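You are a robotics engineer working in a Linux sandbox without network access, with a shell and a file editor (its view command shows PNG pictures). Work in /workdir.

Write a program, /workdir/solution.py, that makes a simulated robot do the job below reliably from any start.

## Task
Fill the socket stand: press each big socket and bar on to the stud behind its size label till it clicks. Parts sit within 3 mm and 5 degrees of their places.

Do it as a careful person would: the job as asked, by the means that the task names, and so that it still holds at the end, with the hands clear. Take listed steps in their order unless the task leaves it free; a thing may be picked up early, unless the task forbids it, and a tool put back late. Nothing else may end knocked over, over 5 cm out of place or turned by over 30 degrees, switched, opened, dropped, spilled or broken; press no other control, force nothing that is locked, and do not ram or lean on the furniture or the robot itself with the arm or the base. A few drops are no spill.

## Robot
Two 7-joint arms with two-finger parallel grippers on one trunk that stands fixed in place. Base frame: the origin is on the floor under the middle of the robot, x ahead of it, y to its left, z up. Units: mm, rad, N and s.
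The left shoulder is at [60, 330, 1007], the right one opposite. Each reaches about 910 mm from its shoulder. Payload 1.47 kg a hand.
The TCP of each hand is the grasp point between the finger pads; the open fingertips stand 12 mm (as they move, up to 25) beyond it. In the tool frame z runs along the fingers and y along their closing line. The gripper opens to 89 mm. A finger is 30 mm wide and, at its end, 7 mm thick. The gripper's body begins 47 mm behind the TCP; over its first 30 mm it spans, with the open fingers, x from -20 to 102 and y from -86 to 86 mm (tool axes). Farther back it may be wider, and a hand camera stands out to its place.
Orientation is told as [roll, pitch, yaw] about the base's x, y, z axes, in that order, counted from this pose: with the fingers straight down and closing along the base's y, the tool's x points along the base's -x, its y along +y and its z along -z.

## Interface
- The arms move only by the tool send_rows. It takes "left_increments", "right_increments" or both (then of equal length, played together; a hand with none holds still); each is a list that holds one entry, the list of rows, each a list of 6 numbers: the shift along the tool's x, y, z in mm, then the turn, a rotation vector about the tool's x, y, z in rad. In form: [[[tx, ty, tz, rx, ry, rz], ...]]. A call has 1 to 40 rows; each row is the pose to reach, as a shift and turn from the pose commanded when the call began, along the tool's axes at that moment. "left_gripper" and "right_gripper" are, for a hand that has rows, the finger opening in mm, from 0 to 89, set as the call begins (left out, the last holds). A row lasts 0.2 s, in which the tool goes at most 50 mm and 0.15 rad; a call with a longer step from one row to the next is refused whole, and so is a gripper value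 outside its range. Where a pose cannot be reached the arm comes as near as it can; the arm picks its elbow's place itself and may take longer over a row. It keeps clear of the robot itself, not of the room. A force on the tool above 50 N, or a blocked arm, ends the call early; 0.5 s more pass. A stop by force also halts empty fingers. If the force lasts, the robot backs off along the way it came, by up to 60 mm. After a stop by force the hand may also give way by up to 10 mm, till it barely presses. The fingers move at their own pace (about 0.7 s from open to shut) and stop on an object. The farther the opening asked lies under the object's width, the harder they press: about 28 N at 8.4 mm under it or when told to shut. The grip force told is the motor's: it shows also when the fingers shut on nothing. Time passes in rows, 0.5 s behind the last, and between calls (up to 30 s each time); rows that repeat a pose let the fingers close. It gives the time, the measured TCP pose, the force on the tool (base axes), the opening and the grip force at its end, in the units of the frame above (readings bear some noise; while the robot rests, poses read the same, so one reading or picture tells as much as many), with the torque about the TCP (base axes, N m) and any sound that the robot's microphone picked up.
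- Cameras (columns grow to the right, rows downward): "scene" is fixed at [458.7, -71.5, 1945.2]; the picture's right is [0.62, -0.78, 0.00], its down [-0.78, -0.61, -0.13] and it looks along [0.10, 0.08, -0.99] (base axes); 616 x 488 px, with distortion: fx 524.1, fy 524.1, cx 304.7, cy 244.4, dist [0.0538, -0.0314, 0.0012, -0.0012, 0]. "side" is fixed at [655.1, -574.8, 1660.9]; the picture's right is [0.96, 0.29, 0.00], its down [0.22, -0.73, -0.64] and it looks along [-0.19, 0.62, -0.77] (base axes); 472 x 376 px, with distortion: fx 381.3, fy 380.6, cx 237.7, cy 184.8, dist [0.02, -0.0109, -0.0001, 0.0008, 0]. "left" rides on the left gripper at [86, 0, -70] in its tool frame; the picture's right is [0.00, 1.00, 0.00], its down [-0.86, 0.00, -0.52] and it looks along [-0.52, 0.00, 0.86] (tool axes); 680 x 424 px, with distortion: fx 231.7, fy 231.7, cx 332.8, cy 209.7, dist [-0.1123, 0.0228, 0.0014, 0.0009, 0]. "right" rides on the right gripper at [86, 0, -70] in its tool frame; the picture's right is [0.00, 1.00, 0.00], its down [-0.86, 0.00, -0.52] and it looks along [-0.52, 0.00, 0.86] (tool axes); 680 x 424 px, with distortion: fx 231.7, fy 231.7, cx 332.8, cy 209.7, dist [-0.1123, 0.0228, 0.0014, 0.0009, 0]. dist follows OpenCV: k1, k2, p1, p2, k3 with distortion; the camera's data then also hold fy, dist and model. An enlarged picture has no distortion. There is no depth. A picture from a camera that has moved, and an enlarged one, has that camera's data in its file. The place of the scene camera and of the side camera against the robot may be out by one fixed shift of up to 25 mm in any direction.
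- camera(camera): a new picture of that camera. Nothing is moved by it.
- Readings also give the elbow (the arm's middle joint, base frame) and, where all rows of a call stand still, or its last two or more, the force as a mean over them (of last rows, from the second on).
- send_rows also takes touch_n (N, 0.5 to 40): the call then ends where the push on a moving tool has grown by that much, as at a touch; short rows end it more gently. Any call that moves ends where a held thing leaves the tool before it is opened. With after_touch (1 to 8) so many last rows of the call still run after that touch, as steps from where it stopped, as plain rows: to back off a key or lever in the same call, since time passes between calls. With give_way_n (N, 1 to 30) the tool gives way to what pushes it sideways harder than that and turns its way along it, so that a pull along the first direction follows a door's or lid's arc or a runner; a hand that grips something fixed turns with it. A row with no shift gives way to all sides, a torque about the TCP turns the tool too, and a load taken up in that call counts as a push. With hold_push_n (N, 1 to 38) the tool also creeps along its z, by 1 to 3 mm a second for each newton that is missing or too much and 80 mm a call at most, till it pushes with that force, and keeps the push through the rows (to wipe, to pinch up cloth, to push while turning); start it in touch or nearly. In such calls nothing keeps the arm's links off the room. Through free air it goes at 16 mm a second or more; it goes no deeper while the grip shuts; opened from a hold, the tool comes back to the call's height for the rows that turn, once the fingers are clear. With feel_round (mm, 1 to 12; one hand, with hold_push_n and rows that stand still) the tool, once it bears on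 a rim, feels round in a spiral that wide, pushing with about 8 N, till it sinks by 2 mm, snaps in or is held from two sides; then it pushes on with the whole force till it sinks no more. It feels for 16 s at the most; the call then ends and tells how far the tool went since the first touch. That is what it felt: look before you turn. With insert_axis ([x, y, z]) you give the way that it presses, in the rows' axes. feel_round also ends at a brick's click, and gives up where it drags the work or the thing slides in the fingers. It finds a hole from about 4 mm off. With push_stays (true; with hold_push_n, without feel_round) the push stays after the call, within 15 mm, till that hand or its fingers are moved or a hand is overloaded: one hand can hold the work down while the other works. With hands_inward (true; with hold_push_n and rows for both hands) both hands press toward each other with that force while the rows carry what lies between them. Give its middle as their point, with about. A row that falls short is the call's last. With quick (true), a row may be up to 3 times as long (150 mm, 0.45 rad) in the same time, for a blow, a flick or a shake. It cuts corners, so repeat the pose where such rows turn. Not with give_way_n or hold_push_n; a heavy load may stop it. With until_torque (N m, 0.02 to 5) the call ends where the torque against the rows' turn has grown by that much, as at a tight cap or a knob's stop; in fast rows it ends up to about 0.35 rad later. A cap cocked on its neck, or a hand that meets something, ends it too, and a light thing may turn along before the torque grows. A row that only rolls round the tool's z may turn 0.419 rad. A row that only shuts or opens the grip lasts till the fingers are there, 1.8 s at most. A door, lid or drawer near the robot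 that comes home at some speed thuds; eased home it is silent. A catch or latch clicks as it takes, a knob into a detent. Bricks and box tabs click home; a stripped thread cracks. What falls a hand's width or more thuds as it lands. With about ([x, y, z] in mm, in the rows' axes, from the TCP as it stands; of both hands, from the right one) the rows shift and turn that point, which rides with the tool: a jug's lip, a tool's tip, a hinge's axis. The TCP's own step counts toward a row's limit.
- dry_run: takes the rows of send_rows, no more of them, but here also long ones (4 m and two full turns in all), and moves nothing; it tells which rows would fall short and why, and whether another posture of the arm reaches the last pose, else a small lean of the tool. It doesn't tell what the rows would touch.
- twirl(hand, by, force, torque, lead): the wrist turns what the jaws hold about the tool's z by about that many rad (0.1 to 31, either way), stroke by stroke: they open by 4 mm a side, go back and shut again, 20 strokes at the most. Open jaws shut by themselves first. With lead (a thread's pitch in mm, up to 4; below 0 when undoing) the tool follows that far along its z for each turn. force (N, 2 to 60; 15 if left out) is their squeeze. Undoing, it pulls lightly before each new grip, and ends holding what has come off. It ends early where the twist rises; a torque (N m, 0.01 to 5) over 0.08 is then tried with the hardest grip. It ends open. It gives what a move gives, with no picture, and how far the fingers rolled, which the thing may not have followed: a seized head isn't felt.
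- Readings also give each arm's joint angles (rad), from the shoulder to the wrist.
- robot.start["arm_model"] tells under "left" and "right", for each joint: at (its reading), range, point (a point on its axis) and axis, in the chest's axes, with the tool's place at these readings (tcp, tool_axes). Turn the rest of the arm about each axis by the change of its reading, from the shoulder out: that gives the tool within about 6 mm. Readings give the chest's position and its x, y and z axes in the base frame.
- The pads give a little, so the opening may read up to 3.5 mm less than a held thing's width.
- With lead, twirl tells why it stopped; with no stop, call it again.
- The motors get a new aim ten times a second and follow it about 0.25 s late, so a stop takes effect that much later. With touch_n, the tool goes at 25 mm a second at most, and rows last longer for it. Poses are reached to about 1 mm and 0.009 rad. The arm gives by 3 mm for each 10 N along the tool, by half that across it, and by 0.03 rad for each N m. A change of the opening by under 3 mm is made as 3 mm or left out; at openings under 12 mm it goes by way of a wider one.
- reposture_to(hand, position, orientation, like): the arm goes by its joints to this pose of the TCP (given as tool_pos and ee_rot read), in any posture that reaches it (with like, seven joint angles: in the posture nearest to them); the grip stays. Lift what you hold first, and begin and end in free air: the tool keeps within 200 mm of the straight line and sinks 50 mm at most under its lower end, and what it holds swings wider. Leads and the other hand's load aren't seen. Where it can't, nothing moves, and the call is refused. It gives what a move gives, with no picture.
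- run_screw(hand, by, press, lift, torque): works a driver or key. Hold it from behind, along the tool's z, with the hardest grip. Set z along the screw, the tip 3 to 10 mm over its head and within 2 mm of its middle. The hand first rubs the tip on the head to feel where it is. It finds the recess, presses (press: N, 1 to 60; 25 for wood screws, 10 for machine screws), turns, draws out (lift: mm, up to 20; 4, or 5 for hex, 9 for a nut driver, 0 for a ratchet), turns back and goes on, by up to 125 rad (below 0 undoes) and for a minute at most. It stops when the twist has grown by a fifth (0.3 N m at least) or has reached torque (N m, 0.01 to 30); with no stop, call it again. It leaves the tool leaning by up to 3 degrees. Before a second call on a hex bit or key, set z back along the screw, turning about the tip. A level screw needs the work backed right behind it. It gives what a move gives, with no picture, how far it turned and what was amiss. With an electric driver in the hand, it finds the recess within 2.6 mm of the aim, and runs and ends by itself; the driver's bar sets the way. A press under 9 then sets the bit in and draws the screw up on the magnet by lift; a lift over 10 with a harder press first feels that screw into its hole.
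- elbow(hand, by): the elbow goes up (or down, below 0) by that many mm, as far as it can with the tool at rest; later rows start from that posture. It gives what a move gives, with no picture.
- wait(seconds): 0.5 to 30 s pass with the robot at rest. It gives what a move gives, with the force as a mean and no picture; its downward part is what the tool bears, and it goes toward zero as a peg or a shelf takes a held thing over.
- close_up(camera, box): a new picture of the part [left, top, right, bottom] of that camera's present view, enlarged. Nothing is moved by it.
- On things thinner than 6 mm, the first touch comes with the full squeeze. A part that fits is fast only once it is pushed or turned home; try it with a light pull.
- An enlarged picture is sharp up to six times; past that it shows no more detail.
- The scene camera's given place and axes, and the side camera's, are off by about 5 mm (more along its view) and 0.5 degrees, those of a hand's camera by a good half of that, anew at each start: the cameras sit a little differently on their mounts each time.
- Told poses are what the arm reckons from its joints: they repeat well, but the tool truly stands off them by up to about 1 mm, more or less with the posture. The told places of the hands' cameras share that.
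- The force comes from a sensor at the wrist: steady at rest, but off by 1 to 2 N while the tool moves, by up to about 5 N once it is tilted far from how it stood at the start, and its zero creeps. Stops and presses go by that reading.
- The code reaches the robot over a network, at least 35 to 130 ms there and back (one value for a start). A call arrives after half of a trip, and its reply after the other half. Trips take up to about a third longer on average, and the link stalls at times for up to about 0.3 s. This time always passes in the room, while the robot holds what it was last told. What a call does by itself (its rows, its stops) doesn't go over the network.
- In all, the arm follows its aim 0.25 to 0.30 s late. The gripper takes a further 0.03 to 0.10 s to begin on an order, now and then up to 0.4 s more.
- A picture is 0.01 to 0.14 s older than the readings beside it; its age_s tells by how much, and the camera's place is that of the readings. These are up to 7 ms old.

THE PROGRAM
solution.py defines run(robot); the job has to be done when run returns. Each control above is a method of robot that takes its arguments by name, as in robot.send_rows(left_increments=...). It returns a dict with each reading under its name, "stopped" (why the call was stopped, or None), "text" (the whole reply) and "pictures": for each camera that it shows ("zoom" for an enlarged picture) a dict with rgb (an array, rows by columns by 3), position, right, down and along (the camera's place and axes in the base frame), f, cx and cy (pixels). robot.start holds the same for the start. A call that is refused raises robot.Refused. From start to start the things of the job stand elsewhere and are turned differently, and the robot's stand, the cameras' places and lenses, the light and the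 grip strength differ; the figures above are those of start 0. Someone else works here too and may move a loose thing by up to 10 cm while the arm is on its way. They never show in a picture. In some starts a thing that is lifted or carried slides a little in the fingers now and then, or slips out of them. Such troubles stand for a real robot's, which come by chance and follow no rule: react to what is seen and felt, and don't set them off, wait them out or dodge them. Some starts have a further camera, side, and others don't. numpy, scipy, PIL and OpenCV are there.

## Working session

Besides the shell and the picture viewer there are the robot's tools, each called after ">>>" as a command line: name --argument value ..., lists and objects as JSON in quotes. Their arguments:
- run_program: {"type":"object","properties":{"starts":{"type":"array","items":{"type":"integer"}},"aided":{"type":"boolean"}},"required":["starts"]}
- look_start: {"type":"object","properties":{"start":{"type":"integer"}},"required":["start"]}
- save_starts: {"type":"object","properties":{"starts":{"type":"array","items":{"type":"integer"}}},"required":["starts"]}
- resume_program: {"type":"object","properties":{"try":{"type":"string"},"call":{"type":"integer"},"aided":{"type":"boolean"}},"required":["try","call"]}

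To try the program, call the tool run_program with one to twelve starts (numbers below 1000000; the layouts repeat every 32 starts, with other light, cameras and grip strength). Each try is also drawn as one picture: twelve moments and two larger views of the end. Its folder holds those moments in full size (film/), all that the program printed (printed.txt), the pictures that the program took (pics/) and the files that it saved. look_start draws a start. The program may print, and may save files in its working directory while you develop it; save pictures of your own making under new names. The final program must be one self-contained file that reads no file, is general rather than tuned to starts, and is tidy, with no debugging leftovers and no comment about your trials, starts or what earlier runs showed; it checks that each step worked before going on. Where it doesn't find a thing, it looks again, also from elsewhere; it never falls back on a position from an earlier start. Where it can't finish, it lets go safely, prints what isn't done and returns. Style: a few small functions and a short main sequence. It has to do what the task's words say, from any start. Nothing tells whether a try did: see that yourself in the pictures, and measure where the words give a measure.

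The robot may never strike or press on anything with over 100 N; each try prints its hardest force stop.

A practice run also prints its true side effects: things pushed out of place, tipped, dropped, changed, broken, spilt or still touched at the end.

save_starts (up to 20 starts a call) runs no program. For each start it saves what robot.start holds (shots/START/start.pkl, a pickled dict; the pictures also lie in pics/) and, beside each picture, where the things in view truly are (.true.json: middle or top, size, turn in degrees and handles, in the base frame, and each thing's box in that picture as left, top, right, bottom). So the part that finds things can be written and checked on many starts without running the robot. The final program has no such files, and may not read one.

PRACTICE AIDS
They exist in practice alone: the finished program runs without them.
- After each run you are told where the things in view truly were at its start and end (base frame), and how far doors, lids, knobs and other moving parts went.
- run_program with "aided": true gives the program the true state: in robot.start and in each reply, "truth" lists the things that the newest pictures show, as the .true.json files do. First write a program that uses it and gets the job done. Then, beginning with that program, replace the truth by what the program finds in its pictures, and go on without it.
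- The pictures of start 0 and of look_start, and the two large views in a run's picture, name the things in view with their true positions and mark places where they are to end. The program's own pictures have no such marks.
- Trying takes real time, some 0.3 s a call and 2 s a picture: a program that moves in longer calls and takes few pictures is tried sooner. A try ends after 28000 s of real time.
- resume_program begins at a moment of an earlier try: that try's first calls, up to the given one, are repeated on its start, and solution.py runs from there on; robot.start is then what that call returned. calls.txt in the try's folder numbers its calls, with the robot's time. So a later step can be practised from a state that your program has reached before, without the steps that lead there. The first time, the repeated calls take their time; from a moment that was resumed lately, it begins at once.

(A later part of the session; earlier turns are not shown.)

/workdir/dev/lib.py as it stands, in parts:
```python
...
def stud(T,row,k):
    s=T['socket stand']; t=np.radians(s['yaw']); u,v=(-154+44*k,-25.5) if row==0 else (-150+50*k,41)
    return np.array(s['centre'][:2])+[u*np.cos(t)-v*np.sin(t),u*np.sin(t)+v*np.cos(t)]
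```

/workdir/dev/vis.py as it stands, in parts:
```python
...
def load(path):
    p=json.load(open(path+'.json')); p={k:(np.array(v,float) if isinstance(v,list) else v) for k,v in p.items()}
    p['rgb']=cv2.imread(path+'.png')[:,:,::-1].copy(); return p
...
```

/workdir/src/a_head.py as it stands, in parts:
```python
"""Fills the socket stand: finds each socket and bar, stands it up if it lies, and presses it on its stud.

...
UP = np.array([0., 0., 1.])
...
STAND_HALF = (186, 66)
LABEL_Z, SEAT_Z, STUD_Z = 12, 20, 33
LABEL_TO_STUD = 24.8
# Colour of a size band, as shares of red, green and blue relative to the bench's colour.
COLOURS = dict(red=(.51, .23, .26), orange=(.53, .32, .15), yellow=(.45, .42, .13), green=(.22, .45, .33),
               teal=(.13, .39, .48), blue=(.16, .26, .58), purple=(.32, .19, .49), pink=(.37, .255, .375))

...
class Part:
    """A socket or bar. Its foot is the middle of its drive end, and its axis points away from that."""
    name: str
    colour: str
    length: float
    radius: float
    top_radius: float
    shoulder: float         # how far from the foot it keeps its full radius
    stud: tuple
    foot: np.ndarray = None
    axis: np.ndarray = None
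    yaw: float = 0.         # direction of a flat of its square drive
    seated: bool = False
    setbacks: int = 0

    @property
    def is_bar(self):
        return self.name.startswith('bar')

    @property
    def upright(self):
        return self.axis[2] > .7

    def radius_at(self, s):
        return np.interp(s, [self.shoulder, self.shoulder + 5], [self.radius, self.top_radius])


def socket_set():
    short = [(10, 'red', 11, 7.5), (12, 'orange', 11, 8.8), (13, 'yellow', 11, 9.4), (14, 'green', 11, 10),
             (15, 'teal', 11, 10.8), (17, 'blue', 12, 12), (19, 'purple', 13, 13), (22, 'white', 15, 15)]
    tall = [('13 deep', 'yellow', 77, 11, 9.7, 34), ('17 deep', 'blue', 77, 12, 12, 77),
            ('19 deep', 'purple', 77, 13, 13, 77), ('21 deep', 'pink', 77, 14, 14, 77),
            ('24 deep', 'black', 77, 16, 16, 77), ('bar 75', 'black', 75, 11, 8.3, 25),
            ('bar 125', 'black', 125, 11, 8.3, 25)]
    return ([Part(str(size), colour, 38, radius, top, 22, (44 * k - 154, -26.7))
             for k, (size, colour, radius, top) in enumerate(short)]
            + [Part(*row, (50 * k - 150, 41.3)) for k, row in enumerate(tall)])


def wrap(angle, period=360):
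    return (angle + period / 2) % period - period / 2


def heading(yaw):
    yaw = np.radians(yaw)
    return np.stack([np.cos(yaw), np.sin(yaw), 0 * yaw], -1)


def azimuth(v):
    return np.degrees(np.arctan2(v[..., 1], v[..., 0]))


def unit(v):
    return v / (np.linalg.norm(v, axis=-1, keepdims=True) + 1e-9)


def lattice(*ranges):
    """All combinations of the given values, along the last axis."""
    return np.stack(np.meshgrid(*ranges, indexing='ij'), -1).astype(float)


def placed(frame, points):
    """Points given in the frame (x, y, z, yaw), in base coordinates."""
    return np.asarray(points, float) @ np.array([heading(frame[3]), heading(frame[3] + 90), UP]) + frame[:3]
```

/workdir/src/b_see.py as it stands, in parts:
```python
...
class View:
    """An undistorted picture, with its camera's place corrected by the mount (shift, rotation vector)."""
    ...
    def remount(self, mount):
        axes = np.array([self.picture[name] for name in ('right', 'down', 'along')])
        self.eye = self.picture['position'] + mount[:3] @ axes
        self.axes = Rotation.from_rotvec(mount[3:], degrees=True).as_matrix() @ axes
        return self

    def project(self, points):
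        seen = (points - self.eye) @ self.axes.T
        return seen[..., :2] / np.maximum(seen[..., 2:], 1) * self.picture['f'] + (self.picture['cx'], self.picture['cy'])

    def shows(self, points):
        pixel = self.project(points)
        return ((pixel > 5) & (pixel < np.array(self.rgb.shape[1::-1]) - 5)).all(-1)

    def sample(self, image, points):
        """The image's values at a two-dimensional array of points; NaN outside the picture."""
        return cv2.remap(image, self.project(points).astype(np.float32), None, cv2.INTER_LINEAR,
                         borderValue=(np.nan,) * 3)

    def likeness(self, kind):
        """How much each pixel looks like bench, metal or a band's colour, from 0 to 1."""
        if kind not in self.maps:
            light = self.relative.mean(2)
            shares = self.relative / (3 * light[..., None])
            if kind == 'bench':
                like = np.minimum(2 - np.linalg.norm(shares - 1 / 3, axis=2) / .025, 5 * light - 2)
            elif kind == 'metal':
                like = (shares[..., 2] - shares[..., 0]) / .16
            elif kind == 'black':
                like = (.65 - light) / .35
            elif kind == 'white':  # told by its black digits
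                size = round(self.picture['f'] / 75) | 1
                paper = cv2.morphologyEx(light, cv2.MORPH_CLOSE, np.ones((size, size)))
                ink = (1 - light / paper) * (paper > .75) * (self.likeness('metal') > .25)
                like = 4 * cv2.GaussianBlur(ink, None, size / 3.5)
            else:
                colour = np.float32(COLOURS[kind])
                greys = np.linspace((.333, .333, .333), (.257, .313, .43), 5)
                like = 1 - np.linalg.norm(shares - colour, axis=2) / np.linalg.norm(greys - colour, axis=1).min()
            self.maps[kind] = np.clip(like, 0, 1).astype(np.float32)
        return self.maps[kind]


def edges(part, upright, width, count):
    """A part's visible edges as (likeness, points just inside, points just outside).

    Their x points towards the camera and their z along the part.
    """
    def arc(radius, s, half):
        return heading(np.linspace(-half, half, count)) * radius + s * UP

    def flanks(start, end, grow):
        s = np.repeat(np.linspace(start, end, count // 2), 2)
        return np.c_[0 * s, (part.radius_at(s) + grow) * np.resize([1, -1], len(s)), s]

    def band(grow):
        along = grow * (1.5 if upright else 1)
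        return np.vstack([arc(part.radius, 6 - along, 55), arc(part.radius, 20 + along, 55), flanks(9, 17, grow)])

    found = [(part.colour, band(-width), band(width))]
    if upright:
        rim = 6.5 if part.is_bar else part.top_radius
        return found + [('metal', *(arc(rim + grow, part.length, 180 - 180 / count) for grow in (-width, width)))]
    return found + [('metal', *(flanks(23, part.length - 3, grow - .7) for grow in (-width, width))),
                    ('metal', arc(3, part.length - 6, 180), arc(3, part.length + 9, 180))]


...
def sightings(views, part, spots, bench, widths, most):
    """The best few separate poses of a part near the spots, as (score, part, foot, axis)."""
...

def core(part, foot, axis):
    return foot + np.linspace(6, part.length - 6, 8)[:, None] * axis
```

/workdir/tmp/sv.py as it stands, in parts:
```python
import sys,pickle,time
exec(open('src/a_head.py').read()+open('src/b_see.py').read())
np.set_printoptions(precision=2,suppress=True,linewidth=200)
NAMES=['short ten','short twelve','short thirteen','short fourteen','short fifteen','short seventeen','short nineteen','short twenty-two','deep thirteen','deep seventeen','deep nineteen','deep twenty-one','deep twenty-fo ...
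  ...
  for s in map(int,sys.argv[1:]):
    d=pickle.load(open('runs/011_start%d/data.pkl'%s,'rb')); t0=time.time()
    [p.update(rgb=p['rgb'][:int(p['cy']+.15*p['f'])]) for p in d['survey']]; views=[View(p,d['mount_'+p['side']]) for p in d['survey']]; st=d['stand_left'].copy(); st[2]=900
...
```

View /workdir/tmp/a.png

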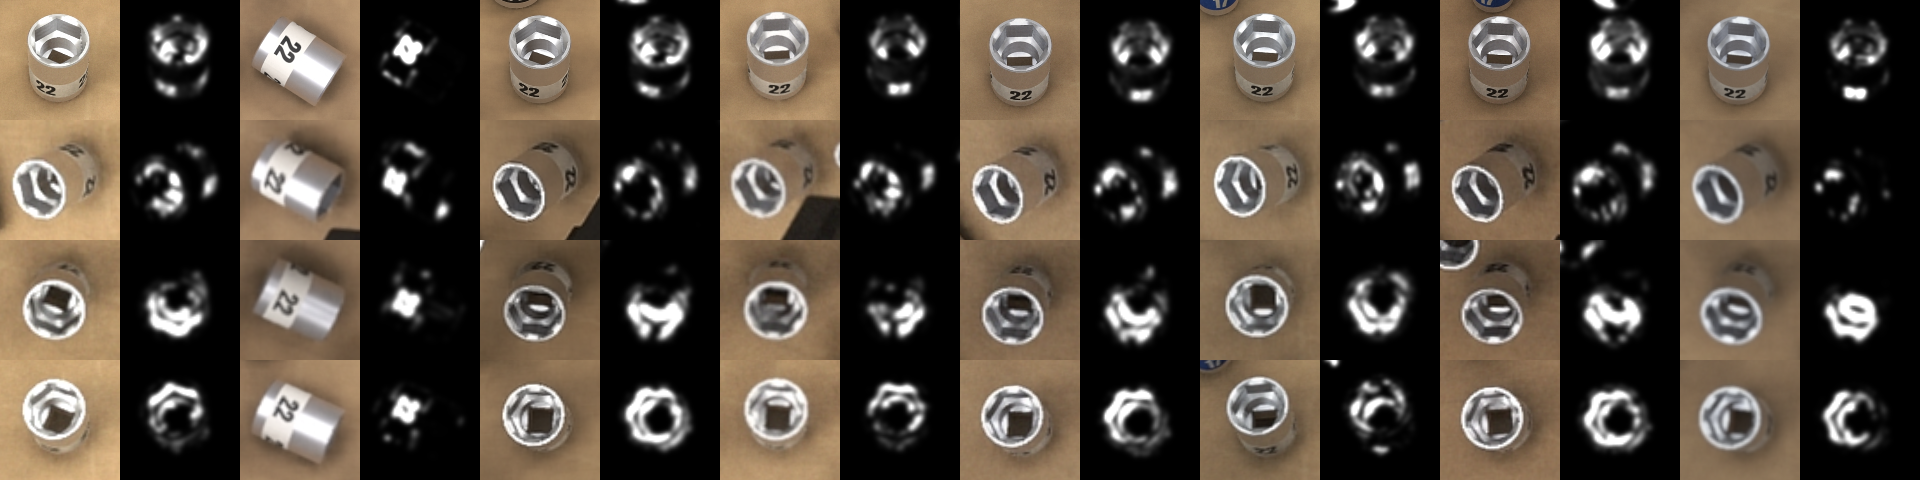

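```bash
cd /workdir; python3 - <<'E'
s=open('src/b_see.py').read()
s=s.replace('''    found = [(part.colour, band(-width), band(width))]
''','''    found = [(part.colour, band(-width), band(width))]
    if part.colour == 'white':
        found = [('white', arc(part.radius, 13, 45), arc(part.radius, 2, 45))]
''')
s=s.replace("like = 4 * cv2.Gauss","like = 3 * cv2.Gauss")
open('src/b_see.py','w').write(s)
E
python3 tmp/sv.py 2 4 6 10 16 19 24 28 > tmp/o1 2>&1 &
cat > tmp/cl.py <<'E'
import sys; sys.path.insert(0,'tmp'); from sv import *
out=[]
for s in (2,4,6,10,16,19,24,28):
    d=pickle.load(open('runs/011_start%d/data.pkl'%s,'rb')); parts=socket_set(); line=[]; t0=time.time()
    for n,pic in d['insp']:
        v=View(pic,d['mount_'+pic['side']]); t=d['truth'][n]; c=np.array(t['centre']); me=parts[NAMES.index(n)]; found=[]
        for p in parts:
            if t['tilt']<45: sp=lattice(np.arange(-12,13,2),np.arange(-12,13,2)).reshape(-1,2)+c[:2]+.7
            else: sp=lattice(np.arange(-30,31,4),np.arange(-30,31,4),np.arange(0,360,15)).reshape(-1,3)+[*c[:2],0]
            found+=sightings([v],p,sp,900,(2,1.5,1,.8,.7,.7,.7),1)
        found.sort(key=lambda f:-f[0]); own=[f for f in found if f[1] is me][0]; riv=[f for f in found if f[1] is not me][:1] or [(0,me)]
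        e=own[2]+own[3]*me.length/2-c
        out.append((s,n,own[0],own[2],own[3],e))
        if own[0]<.4 or riv[0][0]>.8*own[0] or np.linalg.norm(e)>2.2: line.append('%s%s %.2f/%.2f(%s) e%.1f'%(me.name,'L'*(t['tilt']>45),own[0],riv[0][0],riv[0][1].name,np.linalg.norm(e)))
    print(s,'%.0fs'%(time.time()-t0),' | '.join(line))
    for side in ('left','right'):
        e=np.array([o[5] for o in out if o[0]==s and dict(d['insp'])[o[1]]['side']==side]); print('     ',side,e.mean(0)[:2],e.std(0)[:2],'stand',d['stand_'+side][:2]-d['truth']['socket stand']['centre'][:2])
pickle.dump(out,open('tmp/close.pkl','wb'))
E
python3 tmp/cl.py; wait; cat tmp/o1
```

```text
2 4s 12L 0.41/0.38(13) e2.1 | 15 0.63/0.20(22) e2.7 | 17 0.66/0.28(22) e2.2 | 13 deep 0.62/0.12(bar 75) e3.4 | bar 125 0.23/0.08(bar 75) e2.8
      left [-0.    1.16] [0.38 0.37] stand [1.36 1.24]
      right [-0.46 -2.15] [0.47 0.71] stand [ 1.75 -1.75]
4 4s 22L 0.36/0.12(15) e4.6 | 17 deepL 0.40/0.24(22) e0.5 | bar 75L 0.41/0.34(22) e1.3
      left [-0.65  1.13] [0.71 1.31] stand [0.75 1.24]
      right [-0.3  -0.89] [0.38 0.39] stand [ 1.01 -0.63]
6 4s 19L 0.40/0.32(22) e1.3 | bar 125 0.33/0.10(22) e1.7
      left [0.06 0.42] [0.3  0.38] stand [1.63 1.09]
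      right [ 0.1  -1.29] [0.42 0.24] stand [ 0.6  -1.09]
10 3s bar 125 0.32/0.10(bar 75) e1.0
      left [1.48 0.62] [0.28 0.51] stand [0.59 1.06]
      right [ 0.73 -0.96] [0.23 0.32] stand [-0.85  0.07]
16 5s 17 deepL 0.42/0.34(22) e1.7 | 19 deepL 0.40/0.32(22) e1.1 | 21 deep 0.54/0.11(24 deep) e2.2 | bar 75L 0.41/0.33(22) e1.1 | bar 125 0.35/0.16(bar 75) e0.9
      left [-1.47  0.55] [0.33 0.52] stand [-0.23  0.85]
      right [0.52 0.18] [0.32 0.36] stand [1.48 0.13]
19 4s 10L 0.42/0.34(12) e1.5 | 19 0.61/0.33(22) e2.2 | 24 deepL 0.39/0.37(22) e0.9
      left [-0.08 -1.41] [0.54 0.47] stand [ 0.87 -1.5 ]
      right [-0.38  0.37] [0.3  0.37] stand [ 0.45 -0.02]
24 5s 19 deepL 0.41/0.35(22) e0.7 | 24 deepL 0.39/0.35(22) e1.1 | bar 125 0.22/0.16(bar 75) e2.5
      left [-0.67  0.71] [0.61 0.32] stand [0.79 1.06]
      right [ 0.49 -0.29] [1.17 0.53] stand [ 1.29 -0.29]
28 4s 12L 0.49/0.42(13) e1.3 | bar 125 0.24/0.11(24 deep) e0.5
      left [-0.75  0.87] [0.43 0.48] stand [0.6  0.47]
      right [ 0.02 -0.08] [0.47 0.27] stand [ 0.83 -0.54]
start 2 6s
  19 0.34/0.12/0.33(22) e1.3 | 22 0.36/0.00/0.14(bar 75) e1.3
start 4 6s
  19 0.36/0.13/0.33(22) e1.2 | 22L 0.39/0.13/0.14(bar 125) e1.5
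start 6 6s
  22 0.38/0.30/0.00() e0.5 | bar 125 0.28/0.17/0.00() e1.7
start 10 6s
  22 0.32/0.27/0.00() e3.2 | bar 75 0.41/0.30/0.00() e1.3
start 16 6s
  22 0.46/0.00/0.15(bar 125) e1.5
start 19 6s
  22 0.47/0.00/0.10(17 deep) e1.1
start 24 6s
  10 0.39/0.13/0.36(12) e0.9 | 22 0.39/0.00/0.13(bar 125) e1.2
start 28 6s
  22 0.44/0.30/0.15(bar 125) e1.4
```

```bash
cd /workdir; cat > tmp/v7.py <<'E'
import sys; sys.path.insert(0,'tmp'); from sv import *
out=pickle.load(open('tmp/close.pkl','rb')); parts=socket_set(); R={}
D={s:pickle.load(open('runs/011_start%d/data.pkl'%s,'rb')) for s in (2,4,6,10,16,19,24,28)}
for s,n,v,f,a,e in out:
    d=D[s]; pic=dict(d['insp'])[n]; vw=View(pic,d['mount_'+pic['side']]); p=parts[NAMES.index(n)]
    e2=unit(np.cross(a,vw.eye-f)); e1=np.cross(e2,a)
    P=np.array([heading(np.linspace(-55,55,20))*p.radius+z*UP for z in (7,19)])@np.array([e1,e2,a])+f
    c=np.nanmedian(vw.sample(vw.relative,P).reshape(-1,3),0); raw=np.nanmedian(vw.sample(vw.rgb,P).reshape(-1,3),0); sh=c/c.sum()
    q=sh-[.257,.313,.43]; x=(q[0]-q[2])/2**.5; y=q[1]*1.5**.5
    R.setdefault((p.colour,a[2]>.5),[]).append(np.r_[sh,np.hypot(x,y),np.degrees(np.arctan2(y,x)),c.mean(),raw.max()])
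for k in sorted(R):
    r=np.array(R[k]); print(k,len(r),np.median(r,0),r.min(0)[3:],r.max(0)[3:])
E
python3 tmp/v7.py
cat > tmp/yaw.py <<'E'
import sys; sys.path.insert(0,'tmp'); from sv import *
out=pickle.load(open('tmp/close.pkl','rb')); parts=socket_set(); E={}; tiles=[]
D={s:pickle.load(open('runs/011_start%d/data.pkl'%s,'rb')) for s in (2,4,6,10,16,19,24,28)}
for s,n,v,f,a,e in out:
    if a[2]<.5: continue
    d=D[s]; pic=dict(d['insp'])[n]; vw=View(pic,d['mount_'+pic['side']]); p=parts[NAMES.index(n)]; ty=d['truth'][n]['yaw']
    if s in (2,6,19): 
        g=lattice(np.arange(-17,17,.25),np.arange(-17,17,.25),[p.length])[:,:,0]; top=np.nan_to_num(vw.sample(vw.rgb,placed([*f,ty],g)))
        b=azimuth(vw.eye-f); ph=b+np.linspace(-68,68,136); P=f+heading(ph)[None]*p.radius+np.linspace(22,4,50)[:,None,None]*UP
        band=np.nan_to_num(vw.sample(vw.rgb,P)); 
        for k in range(-8,8):
            c=int(wrap(ty+90*k-b)+68)
            if 0<=c<136: band[:4,c]=(0,255,0)
        tiles.append(np.vstack([top,band]))
while len(tiles)%13: tiles.append(tiles[0]*0)
cv2.imwrite('tmp/a.png',np.vstack([np.hstack(tiles[i:i+13]) for i in range(0,len(tiles),13)])[:,:,::-1].clip(0,255).astype(np.uint8))
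E
python3 tmp/yaw.py
```

```text
('black', np.False_) 6 [ 0.26  0.31  0.43  0.01  7.04  0.37 45.22] [  0.   -95.08   0.35  40.96] [ 0.02 46.49  0.42 72.99]
('black', np.True_) 18 [ 0.33  0.33  0.34  0.12  8.38  0.26 42.86] [ 0.11  5.34  0.19 31.2 ] [  0.15  13.23   0.55 109.14]
('blue', np.False_) 4 [   0.11    0.25    0.64    0.26 -162.07    0.97  171.99] [   0.26 -162.32    0.97  150.79] [   0.27 -161.88    1.02  177.1 ]
('blue', np.True_) 12 [   0.18    0.26    0.55    0.15 -156.14    0.46   73.79] [   0.12 -160.18    0.33   50.79] [   0.18 -153.42    0.54   98.7 ]
('green', np.False_) 1 [  0.16   0.5    0.34   0.23  90.63   0.71 137.64] [  0.23  90.63   0.71 137.64] [  0.23  90.63   0.71 137.64]
('green', np.True_) 7 [ 0.23  0.47  0.31  0.2  68.33  0.39 74.24] [ 0.15 64.37  0.36 67.99] [ 0.21 71.97  0.45 86.87]
('orange', np.False_) 2 [  0.49   0.34   0.17   0.35   6.18   0.88 230.46] [  0.33   3.63   0.86 205.54] [  0.38   8.74   0.9  255.38]
('orange', np.True_) 6 [  0.5    0.32   0.17   0.36   1.2    0.53 131.05] [  0.32   0.42   0.5  113.79] [  0.38   2.46   0.58 165.  ]
('pink', np.True_) 8 [  0.36   0.26   0.37   0.13 -26.83   0.73 131.22] [  0.12 -30.49   0.7  110.44] [  0.13 -25.42   0.79 184.75]
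('purple', np.False_) 5 [   0.3     0.16    0.54    0.19 -105.91    0.91  134.77] [   0.18 -106.11    0.87  122.63] [   0.2  -104.33    0.94  150.53]
('purple', np.True_) 11 [  0.33   0.2    0.47   0.14 -81.45   0.46  78.33] [  0.12 -88.32   0.4   63.46] [  0.15 -72.68   0.51 103.93]
('red', np.False_) 2 [  0.55   0.2    0.24   0.37 -21.25   0.72 200.91] [  0.35 -21.71   0.71 182.53] [  0.38 -20.78   0.73 219.28]
('red', np.True_) 6 [  0.52   0.24   0.24   0.34 -15.63   0.39  96.89] [  0.29 -16.89   0.35  91.42] [  0.38 -13.86   0.46 118.58]
('teal', np.False_) 1 [  0.1    0.39   0.51   0.19 151.14   1.14 230.66] [  0.19 151.14   1.14 230.66] [  0.19 151.14   1.14 230.66]
('teal', np.True_) 7 [  0.16   0.38   0.46   0.12 139.7    0.59  90.98] [  0.1  136.28   0.58  82.44] [  0.14 144.04   0.66 103.07]
('white', np.False_) 1 [  0.27   0.32   0.41   0.03  22.34   1.64 224.04] [  0.03  22.34   1.64 224.04] [  0.03  22.34   1.64 224.04]
('white', np.True_) 7 [  0.29   0.32   0.39   0.06  13.4    1.05 139.49] [  0.05  10.86   1.02 123.91] [  0.06  15.37   1.14 180.45]
('yellow', np.False_) 4 [  0.43   0.44   0.13   0.37  24.58   1.04 233.19] [  0.35  23.93   1.02 224.63] [  0.41  34.31   1.06 255.72]
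('yellow', np.True_) 12 [  0.43   0.4    0.17   0.33  19.46   0.62 127.16] [ 0.3  17.86  0.46 85.71] [  0.35  20.49   0.7  176.22]
```

View /workdir/tmp/a.png

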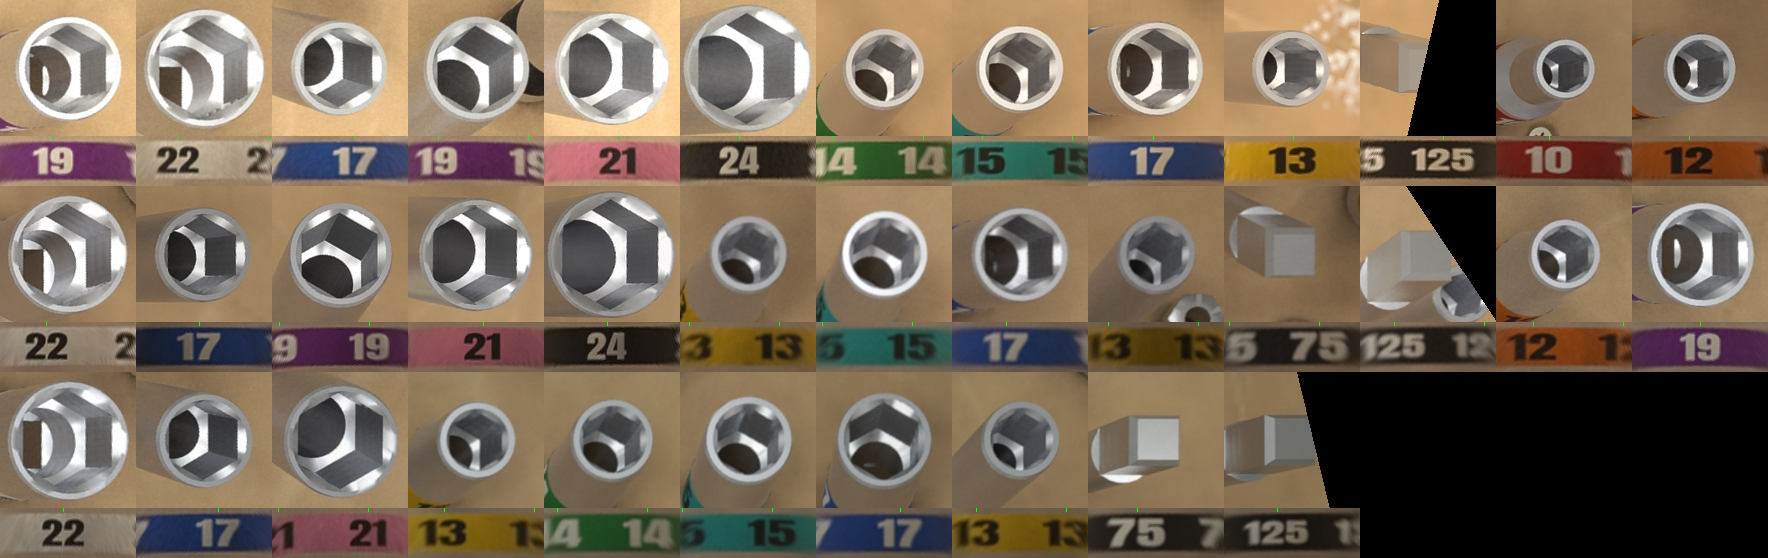

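```bash
cd /workdir; cat > tmp/yaw.py <<'E'
import sys; sys.path.insert(0,'tmp'); from sv import *
out=pickle.load(open('tmp/close.pkl','rb')); parts=socket_set(); E={}
D={s:pickle.load(open('runs/011_start%d/data.pkl'%s,'rb')) for s in (2,4,6,10,16,19,24,28)}
for s,n,v,f,a,e in out:
    if a[2]<.5: continue
    d=D[s]; pic=dict(d['insp'])[n]; vw=View(pic,d['mount_'+pic['side']]); p=parts[NAMES.index(n)]; ty=d['truth'][n]['yaw']
    L=np.log(vw.rgb.mean(2)); b=azimuth(vw.eye-f); ph=b+np.arange(-62,63)
    band=vw.sample(L,f+heading(ph)[None]*p.radius+np.linspace(7,19,25)[:,None,None]*UP)
    plain=cv2.blur(((band[0]+band[-1])/2)[None],(21,1))[0]
    ink=np.abs(band-plain).max(0); ink=np.clip(ink/np.percentile(ink,75),0,1)
    tv=np.abs(band-plain).max(0)
    # box fit
    best=max((np.corrcoef(ink,np.clip((w-np.abs(wrap(ph-c,90)))/3+.5,0,1))[0,1],c,w) for c in np.arange(0,90,1.) for w in range(16,40,2))
    r=dict(box=wrap(best[1]-ty,90),q=best[0],w=best[2])
    if not p.is_bar:
        size=int(p.name.split()[0]); an=np.arange(0,360,3.)
        for nm,(lo,hi) in dict(h1=(.5,.58),h2=(.52,.56),h3=(.48,.54)).items():
            ring=vw.sample(L,f+heading(an)[None]*np.linspace(lo,hi,5)[:,None,None]*size+UP*(p.length-.3)).mean(0)
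            z=-(ring*np.exp(6j*np.radians(an))).mean(); r[nm]=wrap(np.degrees(np.angle(z))/6-ty,60); r[nm+'q']=abs(z)
    E.setdefault(p.name,[]).append(r)
for k,rs in E.items():
    print('%8s'%k,' '.join('%s %.1f±%.1f(%.0f)'%(m,np.mean([r[m] for r in rs]),np.std([r[m] for r in rs]),np.max([abs(r[m]) for r in rs])) for m in ('box','h1','h2','h3') if m in rs[0]),'q %.2f w %.0f'%(min(r['q'] for r in rs),np.median([r['w'] for r in rs])), 'hq %.3f'%min(r.get('h1q',0) for r in rs))
E
python3 tmp/yaw.py
```

```text
      19 box -0.8±0.4(1) h1 0.3±1.0(2) h2 0.4±0.6(1) h3 -0.0±1.7(4) q 0.91 w 20 hq 0.104
      22 box -0.1±0.3(1) h1 1.1±0.6(2) h2 1.1±0.7(2) h3 1.0±1.0(2) q 0.95 w 20 hq 0.083
 17 deep box -1.0±0.6(2) h1 -0.2±2.9(4) h2 0.1±2.3(4) h3 -0.7±4.9(7) q 0.95 w 22 hq 0.101
 19 deep box -1.0±0.0(1) h1 0.1±1.9(3) h2 -0.0±1.2(2) h3 0.1±3.2(6) q 0.91 w 20 hq 0.111
 21 deep box -1.0±0.5(2) h1 -0.9±0.7(2) h2 -0.4±0.5(1) h3 -1.8±1.6(4) q 0.93 w 18 hq 0.099
 24 deep box -0.3±0.5(1) h1 0.4±1.9(4) h2 0.3±1.5(3) h3 0.6±2.8(5) q 0.97 w 20 hq 0.098
      14 box -0.7±0.5(1) h1 -2.1±2.9(5) h2 -1.2±1.8(3) h3 -5.7±7.8(15) q 0.95 w 24 hq 0.053
      15 box -0.3±0.5(1) h1 -0.7±2.2(4) h2 -0.5±1.5(3) h3 -1.4±4.7(10) q 0.89 w 24 hq 0.076
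      17 box -0.1±0.8(1) h1 1.8±2.0(4) h2 1.4±1.6(3) h3 2.3±3.4(5) q 0.93 w 22 hq 0.098
 13 deep box -0.5±0.5(1) h1 -1.1±0.8(2) h2 -0.3±1.1(2) h3 -2.9±2.8(7) q 0.88 w 22 hq 0.066
 bar 125 box -0.8±0.7(2) q 0.82 w 32 hq 0.000
      10 box -1.0±0.8(2) h1 -0.4±1.4(2) h2 -0.4±1.2(2) h3 -0.2±2.7(5) q 0.95 w 24 hq 0.047
      12 box -0.7±0.5(1) h1 1.9±2.6(6) h2 0.8±1.7(3) h3 7.6±9.9(27) q 0.89 w 24 hq 0.022
      13 box -0.2±0.4(1) h1 0.5±1.5(3) h2 0.5±1.0(2) h3 -1.6±7.0(16) q 0.90 w 22 hq 0.044
  bar 75 box -0.2±0.4(1) q 0.92 w 28 hq 0.000
```

```bash
cd /workdir; cat > tmp/v8.py <<'E'
import pickle,json,glob,numpy as np
np.set_printoptions(precision=2,suppress=True,linewidth=200)
s=pickle.load(open('shots/0/start.pkl','rb')); m=s['arm_model']['left']
print(m.keys() if isinstance(m,dict) else len(m))
for k,v in m.items(): 
    if isinstance(v,list) and isinstance(v[0],dict):
        for j in v: print(j)
    else: print(k,v)
far=[];farS=[]
for i in range(32):
    T={}
    for f in glob.glob('shots/%d/pics/*true.json'%i):
        j=json.load(open(f)); j=j if isinstance(j,list) else j.get('things',j)
        for t in j: T[t['name']]=t
    for n,t in T.items():
        c=np.array(t['centre']); d=min(np.hypot(c[0]-60,c[1]-y) for y in (330,-330))
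        if t['tilt']>45 and d>640: far.append((round(d),i,n.split(' mill')[0],t['yaw']))
        if t['tilt']<45 and d>720: farS.append((round(d),i,n.split(' mill')[0]))
print(sorted(far)[::-1]); print(sorted(farS)[::-1])
E
python3 tmp/v8.py; grep -h "send_rows" runs/008_start0/calls.txt | tail -12 | cut -c1-260
```

```text
dict_keys(['at', 'range', 'point', 'axis', 'slides', 'tcp', 'tool_axes'])
at [0.821, -0.22427, -0.17575, 1.58005, -0.03962, 1.78216, -2.50071]
range [[-3.05433, 3.05433], [-2.02458, 2.05949], [-3.05433, 3.05433], [-0.05236, 3.15905], [-3.05433, 3.05433], [-1.65806, 3.10669], [-3.05433, 3.05433]]
point [[60.0, 330.0, 0.0], [60.0, 330.0, 0.0], [15.6, 377.7, 285.7], [56.6, 347.1, 297.2], [313.8, 159.0, 444.8], [313.8, 159.0, 444.8], [374.7, 113.5, 347.8]]
axis [[0.0, 0.0, -1.0], [0.7318, 0.6815, 0.0], [0.1516, -0.1628, -0.975], [0.6043, 0.7958, -0.0389], [-0.7835, 0.5848, -0.21], [0.5981, 0.8014, -0.0001], [-0.0001, 0.0003, 1.0]]
slides [False, False, False, False, False, False, False]
tcp [374.8, 113.5, 198.0]
tool_axes [[-1.0, 0.0003, -0.0001], [0.0003, 1.0, -0.0003], [0.0001, -0.0003, -1.0]]
[(679, 14, 'short half-inch bar', -68.0), (674, 23, 'deep thirteen', 95.0), (652, 27, 'short half-inch bar', -25.0)]
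[(784, 4, 'deep thirteen'), (774, 12, 'deep thirteen'), (758, 17, 'long half-inch bar'), (750, 17, 'deep thirteen'), (743, 6, 'deep thirteen'), (741, 22, 'deep thirteen'), (736, 20, 'deep thirteen'), (732, 13, 'long half-inch bar')]
127 156.1 s send_rows
128 157.1 s send_rows
129 158.3 s send_rows
131 159.6 s send_rows
132 160.8 s send_rows
133 162.1 s send_rows
135 163.3 s send_rows
136 164.6 s send_rows
137 165.8 s send_rows
139 167.1 s send_rows
140 168.3 s send_rows
141 169.5 s send_rows
```

```bash
cd /workdir; python3 - <<'E'
s=open('src/a_head.py').read()
s=s.replace('''COLOURS = dict(red=(.51, .23, .26), orange=(.53, .32, .15), yellow=(.45, .42, .13), green=(.22, .45, .33),
               teal=(.13, .39, .48), blue=(.16, .26, .58), purple=(.32, .19, .49), pink=(.37, .255, .375))''',
'''COLOURS = dict(red=(.53, .22, .25), orange=(.51, .33, .16), yellow=(.44, .42, .14), green=(.2, .48, .32),
               teal=(.13, .39, .48), blue=(.15, .26, .59), purple=(.315, .185, .5), pink=(.36, .255, .385))''')
s=s.replace('''    @property
    def is_bar''','''    def __post_init__(self):
        self.label = np.array([self.stud[0], self.stud[1] - LABEL_TO_STUD, LABEL_Z])
        self.label_half = 14 if self.length < 50 else 22

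    @property
    def is_bar''')
s=s.replace('''def socket_set():''','''class Setback(Exception):
    """A step did not go as planned."""


def socket_set():''')
open('src/a_head.py','w').write(s)
s=open('src/b_see.py').read()
s=s.replace('''                colour = np.float32(COLOURS[kind])
                greys = np.linspace((.333, .333, .333), (.257, .313, .43), 5)
                like = 1 - np.linalg.norm(shares - colour, axis=2) / np.linalg.norm(greys - colour, axis=1).min()
''','''                greys = np.linspace((.333, .333, .333), (.257, .313, .43), 5)
                near = {name: 1 - np.linalg.norm(shares - np.float32(colour), axis=2)
                        / np.linalg.norm(greys - colour, axis=1).min() for name, colour in COLOURS.items()}
                nearest = np.max(list(near.values()), 0)
                self.maps.update({name: np.float32(np.clip(1.15 * like, 0, 1) * np.where(like < nearest, .3, 1))
                                  for name, like in near.items()})
                return self.maps[kind]
''')
s=s[:s.index('def core(')]+'''def core(part, foot, axis):
    return foot + np.linspace(6, part.length - 6, 12)[:, None] * axis


def overlap(a, b):
    """Whether two (part, foot, axis) would fill the same space."""
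    return np.linalg.norm(core(*a)[:, None] - core(*b), axis=2).min() < 16


def with_headings(spots):
    return np.c_[np.repeat(spots, 24, 0), np.tile(np.arange(0, 360, 15), len(spots))]


def read_digits(view, part, foot, axis):
    """The direction of a flat of an upright part's square, from the digits printed over each, and how sure it is."""
    angles = azimuth(view.eye - foot) + np.arange(-60, 61)
    tilt = Rotation.from_rotvec(np.cross(UP, axis))
    points = foot + tilt.apply(heading(angles)) * part.radius + np.linspace(7, 19, 25)[:, None, None] * axis
    band = np.nan_to_num(view.sample(np.log(view.rgb.mean(2)), points))
    ink = np.abs(band - cv2.blur((band[:1] + band[-1:]) / 2, (21, 1))).max(0)
    ink = np.minimum(ink, np.percentile(ink, 75))
    tries = lattice(np.arange(0, 90, .5), np.arange(16, 36, 2)).reshape(-1, 2)
    blocks = np.clip((tries[:, 1:] - np.abs(wrap(angles - tries[:, :1], 90))) / 3 + .5, 0, 1)
    fit = unit(blocks - blocks.mean(1, keepdims=True)) @ unit(ink - ink.mean())
    return tries[fit.argmax(), 0] + .5, fit.max()


def rough_stand(view, parts, near, reach, yaws):
    """The stand's frame to a few mm, by matching a drawing of it within reach of a point."""
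    drawing = np.full((124, 44, 3), (1.3, 1.5, 1.8), np.float32)
    x, y = np.moveaxis(lattice(np.arange(-184.5, 186, 3), np.arange(-64.5, 66, 3)), 2, 0)
    for part in parts:
        paint = {'black': .7, 'white': 1.5}.get(part.colour) or 3.3 * np.array(COLOURS[part.colour])
        drawing[(abs(x - part.label[0]) < part.label_half) & (abs(y - part.label[1]) < 9)] = paint
        drawing[(abs(x - part.stud[0]) < 12) & (abs(y - part.stud[1]) < 12)] = .35
    drawing[(abs(x) > 183) | (abs(y) > 63)] = (.7, .35, .7)
    area = lattice(*(np.arange(1.5 - half - reach, half + reach, 3) for half in STAND_HALF), [LABEL_Z])[:, :, 0]
    found = []
    for yaw in yaws:
        seen = np.nan_to_num(view.sample(view.relative, placed([*near[:3], yaw], area)), nan=1)
        fit = cv2.matchTemplate(seen, drawing, cv2.TM_CCOEFF_NORMED)
        shift = 3 * np.array(np.unravel_index(fit.argmax(), fit.shape)) - reach
        found.append((fit.max(), np.r_[placed([*near[:3], yaw], [*shift, 0]), yaw]))
    return max(found, key=lambda f: f[0])


def find_labels(view, parts, stand, reach=6):
    """Pairs of a label's middle in the stand's frame and the pixel where the view shows it, found by its edges."""
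    ink, pairs, step = view.rgb.min(2), [], .25
    for part in parts:
        half = part.label_half
        patch = lattice(*(np.arange(-h - reach - 2, h + reach + 2.1, step) for h in (half, 9)), [0])[:, :, 0]
        points = placed(stand, patch + part.label)
        if part.colour == 'white' or not view.shows(placed(stand, part.label + [[-half, 0, 0], [half, 0, 0]])).all():
            continue
        seen = np.nan_to_num(view.sample(ink, points))
        sides, foot = cv2.blur(seen, (41, 5)), cv2.blur(seen, (5, 6 * half + 1))

        def at(image, x, y):
            return image[round((half + 2 + x) / step):, round((11 + y) / step):][:8 * reach + 1, :8 * reach + 1]

        steps = [(at(sides, -half - .75, 0), at(sides, .75 - half, 0)), (at(sides, half + .75, 0), at(sides, half - .75, 0)),
                 (at(foot, 0, -9.75), at(foot, 0, -8.25))]
        fit = np.prod([np.maximum(out - inside, 0) / (out + inside + 20) for out, inside in steps], 0) ** (1 / 3)
        middle = part.label + step * np.r_[np.argwhere(fit >= .9 * fit.max()).mean(0) - 4 * reach, 0]
        rim = placed(stand, middle + lattice(np.linspace(2 - half, half - 2, 12), [-7.8], [0])[:, 0])
        colours = {name: np.nan_to_num(view.sample(view.likeness(name), rim)).mean() for name in [*COLOURS, 'black']}
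        if fit.max() > .05 and max(colours, key=colours.get) == part.colour:
            pairs.append((middle * 0 + part.label, view.project(placed(stand, middle))))
    return pairs


def label_errors(view, pairs, stand):
    """By how many mm each label is seen off the place that this frame of the stand gives it."""
    points = placed(stand, [label for label, _ in pairs])
    scale = np.linalg.norm(points - view.eye, axis=1, keepdims=True) / view.picture['f']
    return ((view.project(points) - [pixel for _, pixel in pairs]) * scale).ravel()

'''
s=s.replace("middle * 0 + part.label","part.label")
open('src/b_see.py','w').write(s)
E
cat > tmp/st.py <<'E'
import sys; sys.path.insert(0,'tmp'); from sv import *
parts=socket_set(); import glob,json
if sys.argv[1]=='scene':
  for i in range(32):
    s=pickle.load(open('shots/%d/start.pkl'%i,'rb')); t0=time.time()
    t=[t for t in json.load(open(glob.glob('shots/%d/pics/*scene.true.json'%i)[0])) if t['name']=='socket stand'][0]
    q,st=rough_stand(View(s['pictures']['scene']),parts,(580,0,900),300,range(0,360,4))
    print(i,'%.2f'%q,np.round(st[:2]-t['centre'][:2]),round(wrap(st[3]-t['yaw'])),end=' | ')
  print(time.time()-t0)
else:
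  for s in (2,4,6,10,16,19,24,28):
    d=pickle.load(open('runs/011_start%d/data.pkl'%s,'rb')); t=d['truth']['socket stand']
    for side in ('left','right'):
        t0=time.time(); views=[View(p) for p in d['cal'] if p['side']==side]; near=np.r_[t['centre'][0]+20,t['centre'][1]-20,900,t['yaw']+2]
        rs=[rough_stand(v,parts,near,45,near[3]+np.arange(-6,7)) for v in views]
        pairs=[find_labels(v,parts,r[1]) for v,r in zip(views,rs)]
        f=lambda x:np.concatenate([label_errors(v.remount(x[:6]),p,x[6:]) for v,p in zip(views,pairs)]+[x[:3]/10,x[3:6]])
        x=least_squares(f,np.r_[np.zeros(6),rs[0][1]],loss='soft_l1',f_scale=.3).x
        print(s,side,np.array([r[0] for r in rs]),[len(p) for p in pairs],x[:6]-d['mount_'+side],x[6:]-d['stand_'+side]+[0,0,12,0],'z %.1f rms %.2f'%(x[8],f(x)[:-6].std()),'%.1fs'%(time.time()-t0))
E
python3 tmp/st.py scene > tmp/o1 2>&1 & python3 tmp/st.py cal; wait; cat tmp/o1
```

```text
2 left [0.65 0.52 0.51 0.73] [10, 11, 11, 14] [ 0.03  0.08 -0.11 -0.01  0.01 -0.03] [ 0.22 -0.1   0.16 -0.06] z 899.0 rms 0.91 0.6s
2 right [0.59 0.55 0.54 0.59] [13, 13, 13, 14] [-0.02 -0.28  0.14  0.05 -0.   -0.02] [-0.02 -0.05 -0.08 -0.02] z 898.3 rms 0.97 0.6s
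4 left [0.6  0.55 0.5  0.65] [13, 11, 10, 14] [-0.56  0.83  0.03 -0.16 -0.11  0.09] [0.16 0.06 0.81 0.06] z 899.2 rms 3.36 0.7s
4 right [0.65 0.61 0.6  0.67] [14, 13, 13, 14] [ 0.09  0.11 -0.06 -0.01  0.01 -0.01] [ 0.12 -0.04  0.11 -0.01] z 900.1 rms 0.97 0.7s
6 left [0.63 0.51 0.46 0.63] [13, 11, 11, 14] [-0.02 -0.01 -0.05 -0.   -0.    0.02] [0.16 0.03 0.08 0.01] z 898.4 rms 1.01 0.7s
6 right [0.58 0.52 0.53 0.65] [14, 12, 13, 14] [-0.09 -0.32 -0.2   0.07 -0.01 -0.02] [-0.05  0.01  0.04 -0.03] z 900.0 rms 0.83 0.7s
10 left [0.67 0.59 0.57 0.68] [14, 12, 12, 14] [ 0.17 -0.19  0.07  0.03  0.03  0.01] [-0.08 -0.   -0.1   0.01] z 899.9 rms 0.78 0.6s
10 right [0.61 0.6  0.57 0.66] [13, 12, 12, 14] [ 0.19  0.1   0.01 -0.02  0.03 -0.02] [ 0.01 -0.04  0.03 -0.05] z 900.7 rms 1.14 0.7s
16 left [0.61 0.54 0.56 0.65] [13, 13, 14, 14] [-0.01  0.2  -0.07 -0.03 -0.   -0.01] [-0.01  0.    0.15 -0.03] z 899.7 rms 0.77 0.7s
16 right [0.59 0.52 0.53 0.6 ] [14, 11, 13, 14] [-0.03 -0.09 -0.02  0.02  0.    0.01] [-0.03 -0.    0.06  0.01] z 899.7 rms 0.75 0.6s
19 left [0.64 0.57 0.54 0.66] [14, 13, 12, 14] [-0.06  0.29 -0.12 -0.06 -0.02 -0.  ] [ 0.06 -0.01  0.21 -0.02] z 900.8 rms 1.19 0.6s
19 right [0.64 0.59 0.59 0.65] [14, 12, 13, 14] [-0.04  0.03 -0.02 -0.   -0.    0.  ] [ 0.11 -0.01  0.03  0.01] z 900.4 rms 0.76 0.6s
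24 left [0.63 0.6  0.56 0.67] [13, 13, 12, 14] [ 0.17  0.23 -0.08 -0.04  0.03  0.03] [ 0.22 -0.04  0.2  -0.01] z 899.0 rms 1.21 0.7s
24 right [0.5  0.47 0.48 0.5 ] [14, 12, 11, 14] [ 0.11 -0.58 -0.13  0.11  0.02 -0.01] [-0.1   0.03 -0.05 -0.02] z 900.0 rms 1.43 0.6s
28 left [0.64 0.55 0.56 0.68] [13, 13, 13, 14] [-0.06  0.11 -0.03 -0.02 -0.01  0.01] [-0.05  0.04  0.12 -0.01] z 899.0 rms 1.15 0.6s
28 right [0.58 0.48 0.53 0.61] [14, 11, 12, 14] [ 0.04 -0.07  0.02  0.01  0.01 -0.01] [ 0.03 -0.01 -0.01 -0.04] z 899.9 rms 0.75 0.6s
Traceback (most recent call last):
  File "/workdir/tmp/st.py", line 6, in <module>
    t=[t for t in json.load(open(glob.glob('shots/%d/pics/*scene.true.json'%i)[0])) if t['name']=='socket stand'][0]
                                                                                       ~^^^^^^^^
TypeError: string indices must be integers, not 'str'
```

```bash
cd /workdir; python3 - <<'E'
s=open('src/b_see.py').read()
a=s.index('def find_labels('); b=s.index('def label_errors(')
s=s[:a]+'''def find_labels(view, parts, stand, reach=6):
    """Pairs of a label's middle in the stand's frame and the pixel where the view shows it, found by its edges."""
    ink, pairs = view.rgb.min(2), []
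    shifts = lattice(*[np.arange(-reach, reach + .1, .25)] * 2, [0]).reshape(-1, 1, 3)
    for part in parts:
        half = part.label_half
        sides = np.array([[(x, y, 0) for y in np.linspace(-6, 4, 8)] for x in (-half, half)]
                         + [[(x, -9, 0) for x in np.linspace(3 - half, half - 3, 8)]]) + part.label
        outward = np.array([[(-.7, 0, 0)], [(.7, 0, 0)], [(0, -.7, 0)]])
        if part.colour == 'white' or not view.shows(placed(stand, sides)).all():
            continue
        paper, paint = (view.sample(ink, placed(stand, shifts + (sides + way * outward).reshape(-1, 3))) for way in (1, -1))
        steps = np.nan_to_num((paper - paint) / (paper + paint + 20)).clip(1e-3).reshape(-1, 3, 8)
        fit = np.exp(np.log(steps).mean((1, 2)))
        best = shifts[fit.argmax(), 0]
        peak = (fit > .85 * fit.max()) & (np.abs(shifts[:, 0] - best).max(1) < 1)
        inside = placed(stand, sides - 1.6 * outward + best)
        colours = {name: np.nan_to_num(view.sample(view.likeness(name), inside)).mean() for name in [*COLOURS, 'black']}
        if fit.max() > .07 and np.abs(best).max() < reach and max(colours, key=colours.get) == part.colour:
            pairs.append((part.label, view.project(placed(stand, part.label + shifts[peak, 0].mean(0)))))
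    return pairs


'''+s[b:]
open('src/b_see.py','w').write(s)
E
sed -i "s/for t in json.load(open(glob.glob('shots\/%d\/pics\/\*scene.true.json'%i)\[0\]))/for t in json.load(open(glob.glob('shots\/%d\/pics\/*scene.true.json'%i)[0]))['things']/; s/'z %.1f rms %.2f'%(x\[8\],f(x)\[:-6\].std())/'z %.1f rms %.2f max %.1f'%(x[8],f(x)[:-6].std(),abs(f(x)[:-6]).max())/" tmp/st.py
python3 tmp/st.py scene > tmp/o1 2>&1 & python3 tmp/st.py cal | cut -d']' -f2,4- ; wait; cat tmp/o1
```

```text
 [10, 10, 10, 13] [ 0.16 -0.08  0.13 -0.03] z 899.0 rms 0.15 max 0.8 0.9s
 [11, 12, 13, 13] [-0.12 -0.01 -0.03  0.01] z 898.4 rms 0.62 max 4.0 0.9s
 [10, 8, 7, 13] [ 0.27 -0.04  0.44  0.01] z 898.8 rms 1.49 max 7.7 0.9s
 [12, 12, 13, 14] [ 0.11 -0.03  0.08 -0.01] z 900.0 rms 0.72 max 4.1 0.9s
 [13, 10, 11, 14] [0.11 0.03 0.04 0.01] z 898.4 rms 0.78 max 4.5 0.9s
 [13, 12, 12, 13] [-0.14 -0.01  0.06  0.01] z 900.0 rms 0.57 max 3.9 0.8s
 [13, 12, 13, 13] [-0.08  0.03  0.08  0.02] z 900.1 rms 0.63 max 3.8 0.8s
 [13, 12, 12, 13] [-0.01 -0.04  0.03 -0.04] z 900.7 rms 0.62 max 3.6 0.9s
 [12, 13, 13, 14] [-0.06 -0.01  0.04 -0.02] z 899.5 rms 0.67 max 4.1 0.9s
 [14, 11, 13, 14] [-0.12  0.03  0.12  0.02] z 899.8 rms 0.47 max 2.8 1.0s
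 [13, 13, 12, 14] [ 0.02 -0.06  0.   -0.03] z 900.6 rms 0.77 max 4.4 0.9s
 [13, 12, 13, 13] [0.08 0.03 0.   0.02] z 900.4 rms 0.63 max 3.8 0.9s
 [13, 11, 12, 14] [ 0.16 -0.    0.01  0.  ] z 898.8 rms 0.73 max 4.4 0.8s
 [12, 10, 9, 13] [-0.26 -0.01 -0.04  0.02] z 900.0 rms 0.14 max 0.4 0.8s
 [12, 13, 13, 13] [-0.06  0.05  0.08  0.02] z 899.0 rms 0.64 max 4.1 0.8s
 [14, 11, 12, 14] [-0.05  0.   -0.12 -0.02] z 899.8 rms 0.74 max 4.1 0.8s
0 0.70 [ 1. -4.] 0 | 1 0.72 [ 7. -3.] 1 | 2 0.69 [ 2. -4.] -1 | 3 0.71 [-20.   2.] 1 | 4 0.64 [-10.   7.] 2 | 5 0.66 [-3. -7.] 1 | 6 0.77 [ 6. -3.] 1 | 7 0.68 [-4. -4.] 1 | 8 0.57 [-2. 13.] -2 | 9 0.77 [-3. -1.] 1 | 10 0.63 [ 2. 11.] 2 | 11 0.58 [4. 2.] -2 | 12 0.59 [-4. -5.] 2 | 13 0.63 [1. 6.] 2 | 14 0.68 [-1. -2.] -1 | 15 0.63 [12.  5.] 1 | 16 0.76 [-6.  8.] 0 | 17 0.69 [7. 0.] 1 | 18 0.66 [10.  1.] 2 | 19 0.63 [12.  5.] 1 | 20 0.65 [ 5. 10.] -1 | 21 0.59 [-1. -7.] -3 | 22 0.60 [6. 3.] 2 | 23 0.62 [5. 8.] -2 | 24 0.71 [7. 1.] 0 | 25 0.61 [-1.  2.] 2 | 26 0.68 [6. 2.] 1 | 27 0.60 [-16.  -6.] -1 | 28 0.77 [-1. -5.] -1 | 29 0.65 [-13.   8.] -1 | 30 0.66 [-3.  6.] -2 | 31 0.57 [-4. -3.] -2 | 1.0199556350708008
```

```bash
cd /workdir; cat > tmp/st2.py <<'E'
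import sys; sys.path.insert(0,'tmp'); from sv import *
parts=socket_set(); tiles=[]
for s in (2,4,6,10,16):
    d=pickle.load(open('runs/011_start%d/data.pkl'%s,'rb'))
    for i,p in enumerate(d['cal']):
        v=View(p,d['mount_'+p['side']]); st=d['stand_'+p['side']]-[0,0,12,0]; pr=find_labels(v,parts,st); e=label_errors(v,pr,st).reshape(-1,2)
        for q,ee in zip(pr,e):
            if abs(ee).max()>1.2: print(s,i,q[0],ee); tiles.append(np.nan_to_num(v.sample(v.rgb,placed(st,lattice(np.arange(-32,32,.3),np.arange(-20,20,.3),[0])[:,:,0]+q[0]))).transpose(1,0,2)[::-1])
cv2.imwrite('tmp/a.png',np.hstack(tiles[:8])[:,:,::-1].clip(0,255).astype(np.uint8))
E
python3 tmp/st2.py
```

```text
2 4 [ 0.  16.5 12. ] [-2.04  2.11]
2 5 [ 0.  16.5 12. ] [-1.66 -2.47]
2 6 [ 0.  16.5 12. ] [4.17 2.86]
4 1 [ 0.  16.5 12. ] [-4.14  1.43]
4 2 [ 0.  16.5 12. ] [ 3.08 -1.25]
4 3 [ 0.  16.5 12. ] [1.05 2.58]
4 4 [ 0.  16.5 12. ] [-1.95  2.38]
4 5 [ 0.  16.5 12. ] [-2.07 -2.23]
4 6 [ 0.  16.5 12. ] [4.07 2.52]
4 7 [ 0.  16.5 12. ] [-2.31  2.32]
6 0 [ 0.  16.5 12. ] [1.11 3.25]
6 1 [ 0.  16.5 12. ] [-4.72  1.3 ]
6 2 [ 0.  16.5 12. ] [ 3.52 -1.28]
6 3 [ 0.  16.5 12. ] [1.06 2.77]
6 5 [ 0.  16.5 12. ] [-1.93 -2.12]
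6 6 [ 0.  16.5 12. ] [3.81 2.26]
10 0 [ 0.  16.5 12. ] [-1.44 -2.66]
10 1 [ 0.  16.5 12. ] [ 3.79 -1.69]
10 2 [ 0.  16.5 12. ] [-2.67  1.84]
10 5 [ 0.  16.5 12. ] [1.98 2.23]
10 6 [ 0.  16.5 12. ] [-3.52 -2.11]
16 0 [ 0.  16.5 12. ] [2.28 2.2 ]
16 1 [ 0.  16.5 12. ] [-4.25  2.8 ]
16 2 [ 0.  16.5 12. ] [ 1.9  -2.48]
16 4 [ 0.  16.5 12. ] [-1.51  2.83]
16 5 [ 0.  16.5 12. ] [-2.74 -1.88]
16 7 [ 0.  16.5 12. ] [-1.71  2.54]
```

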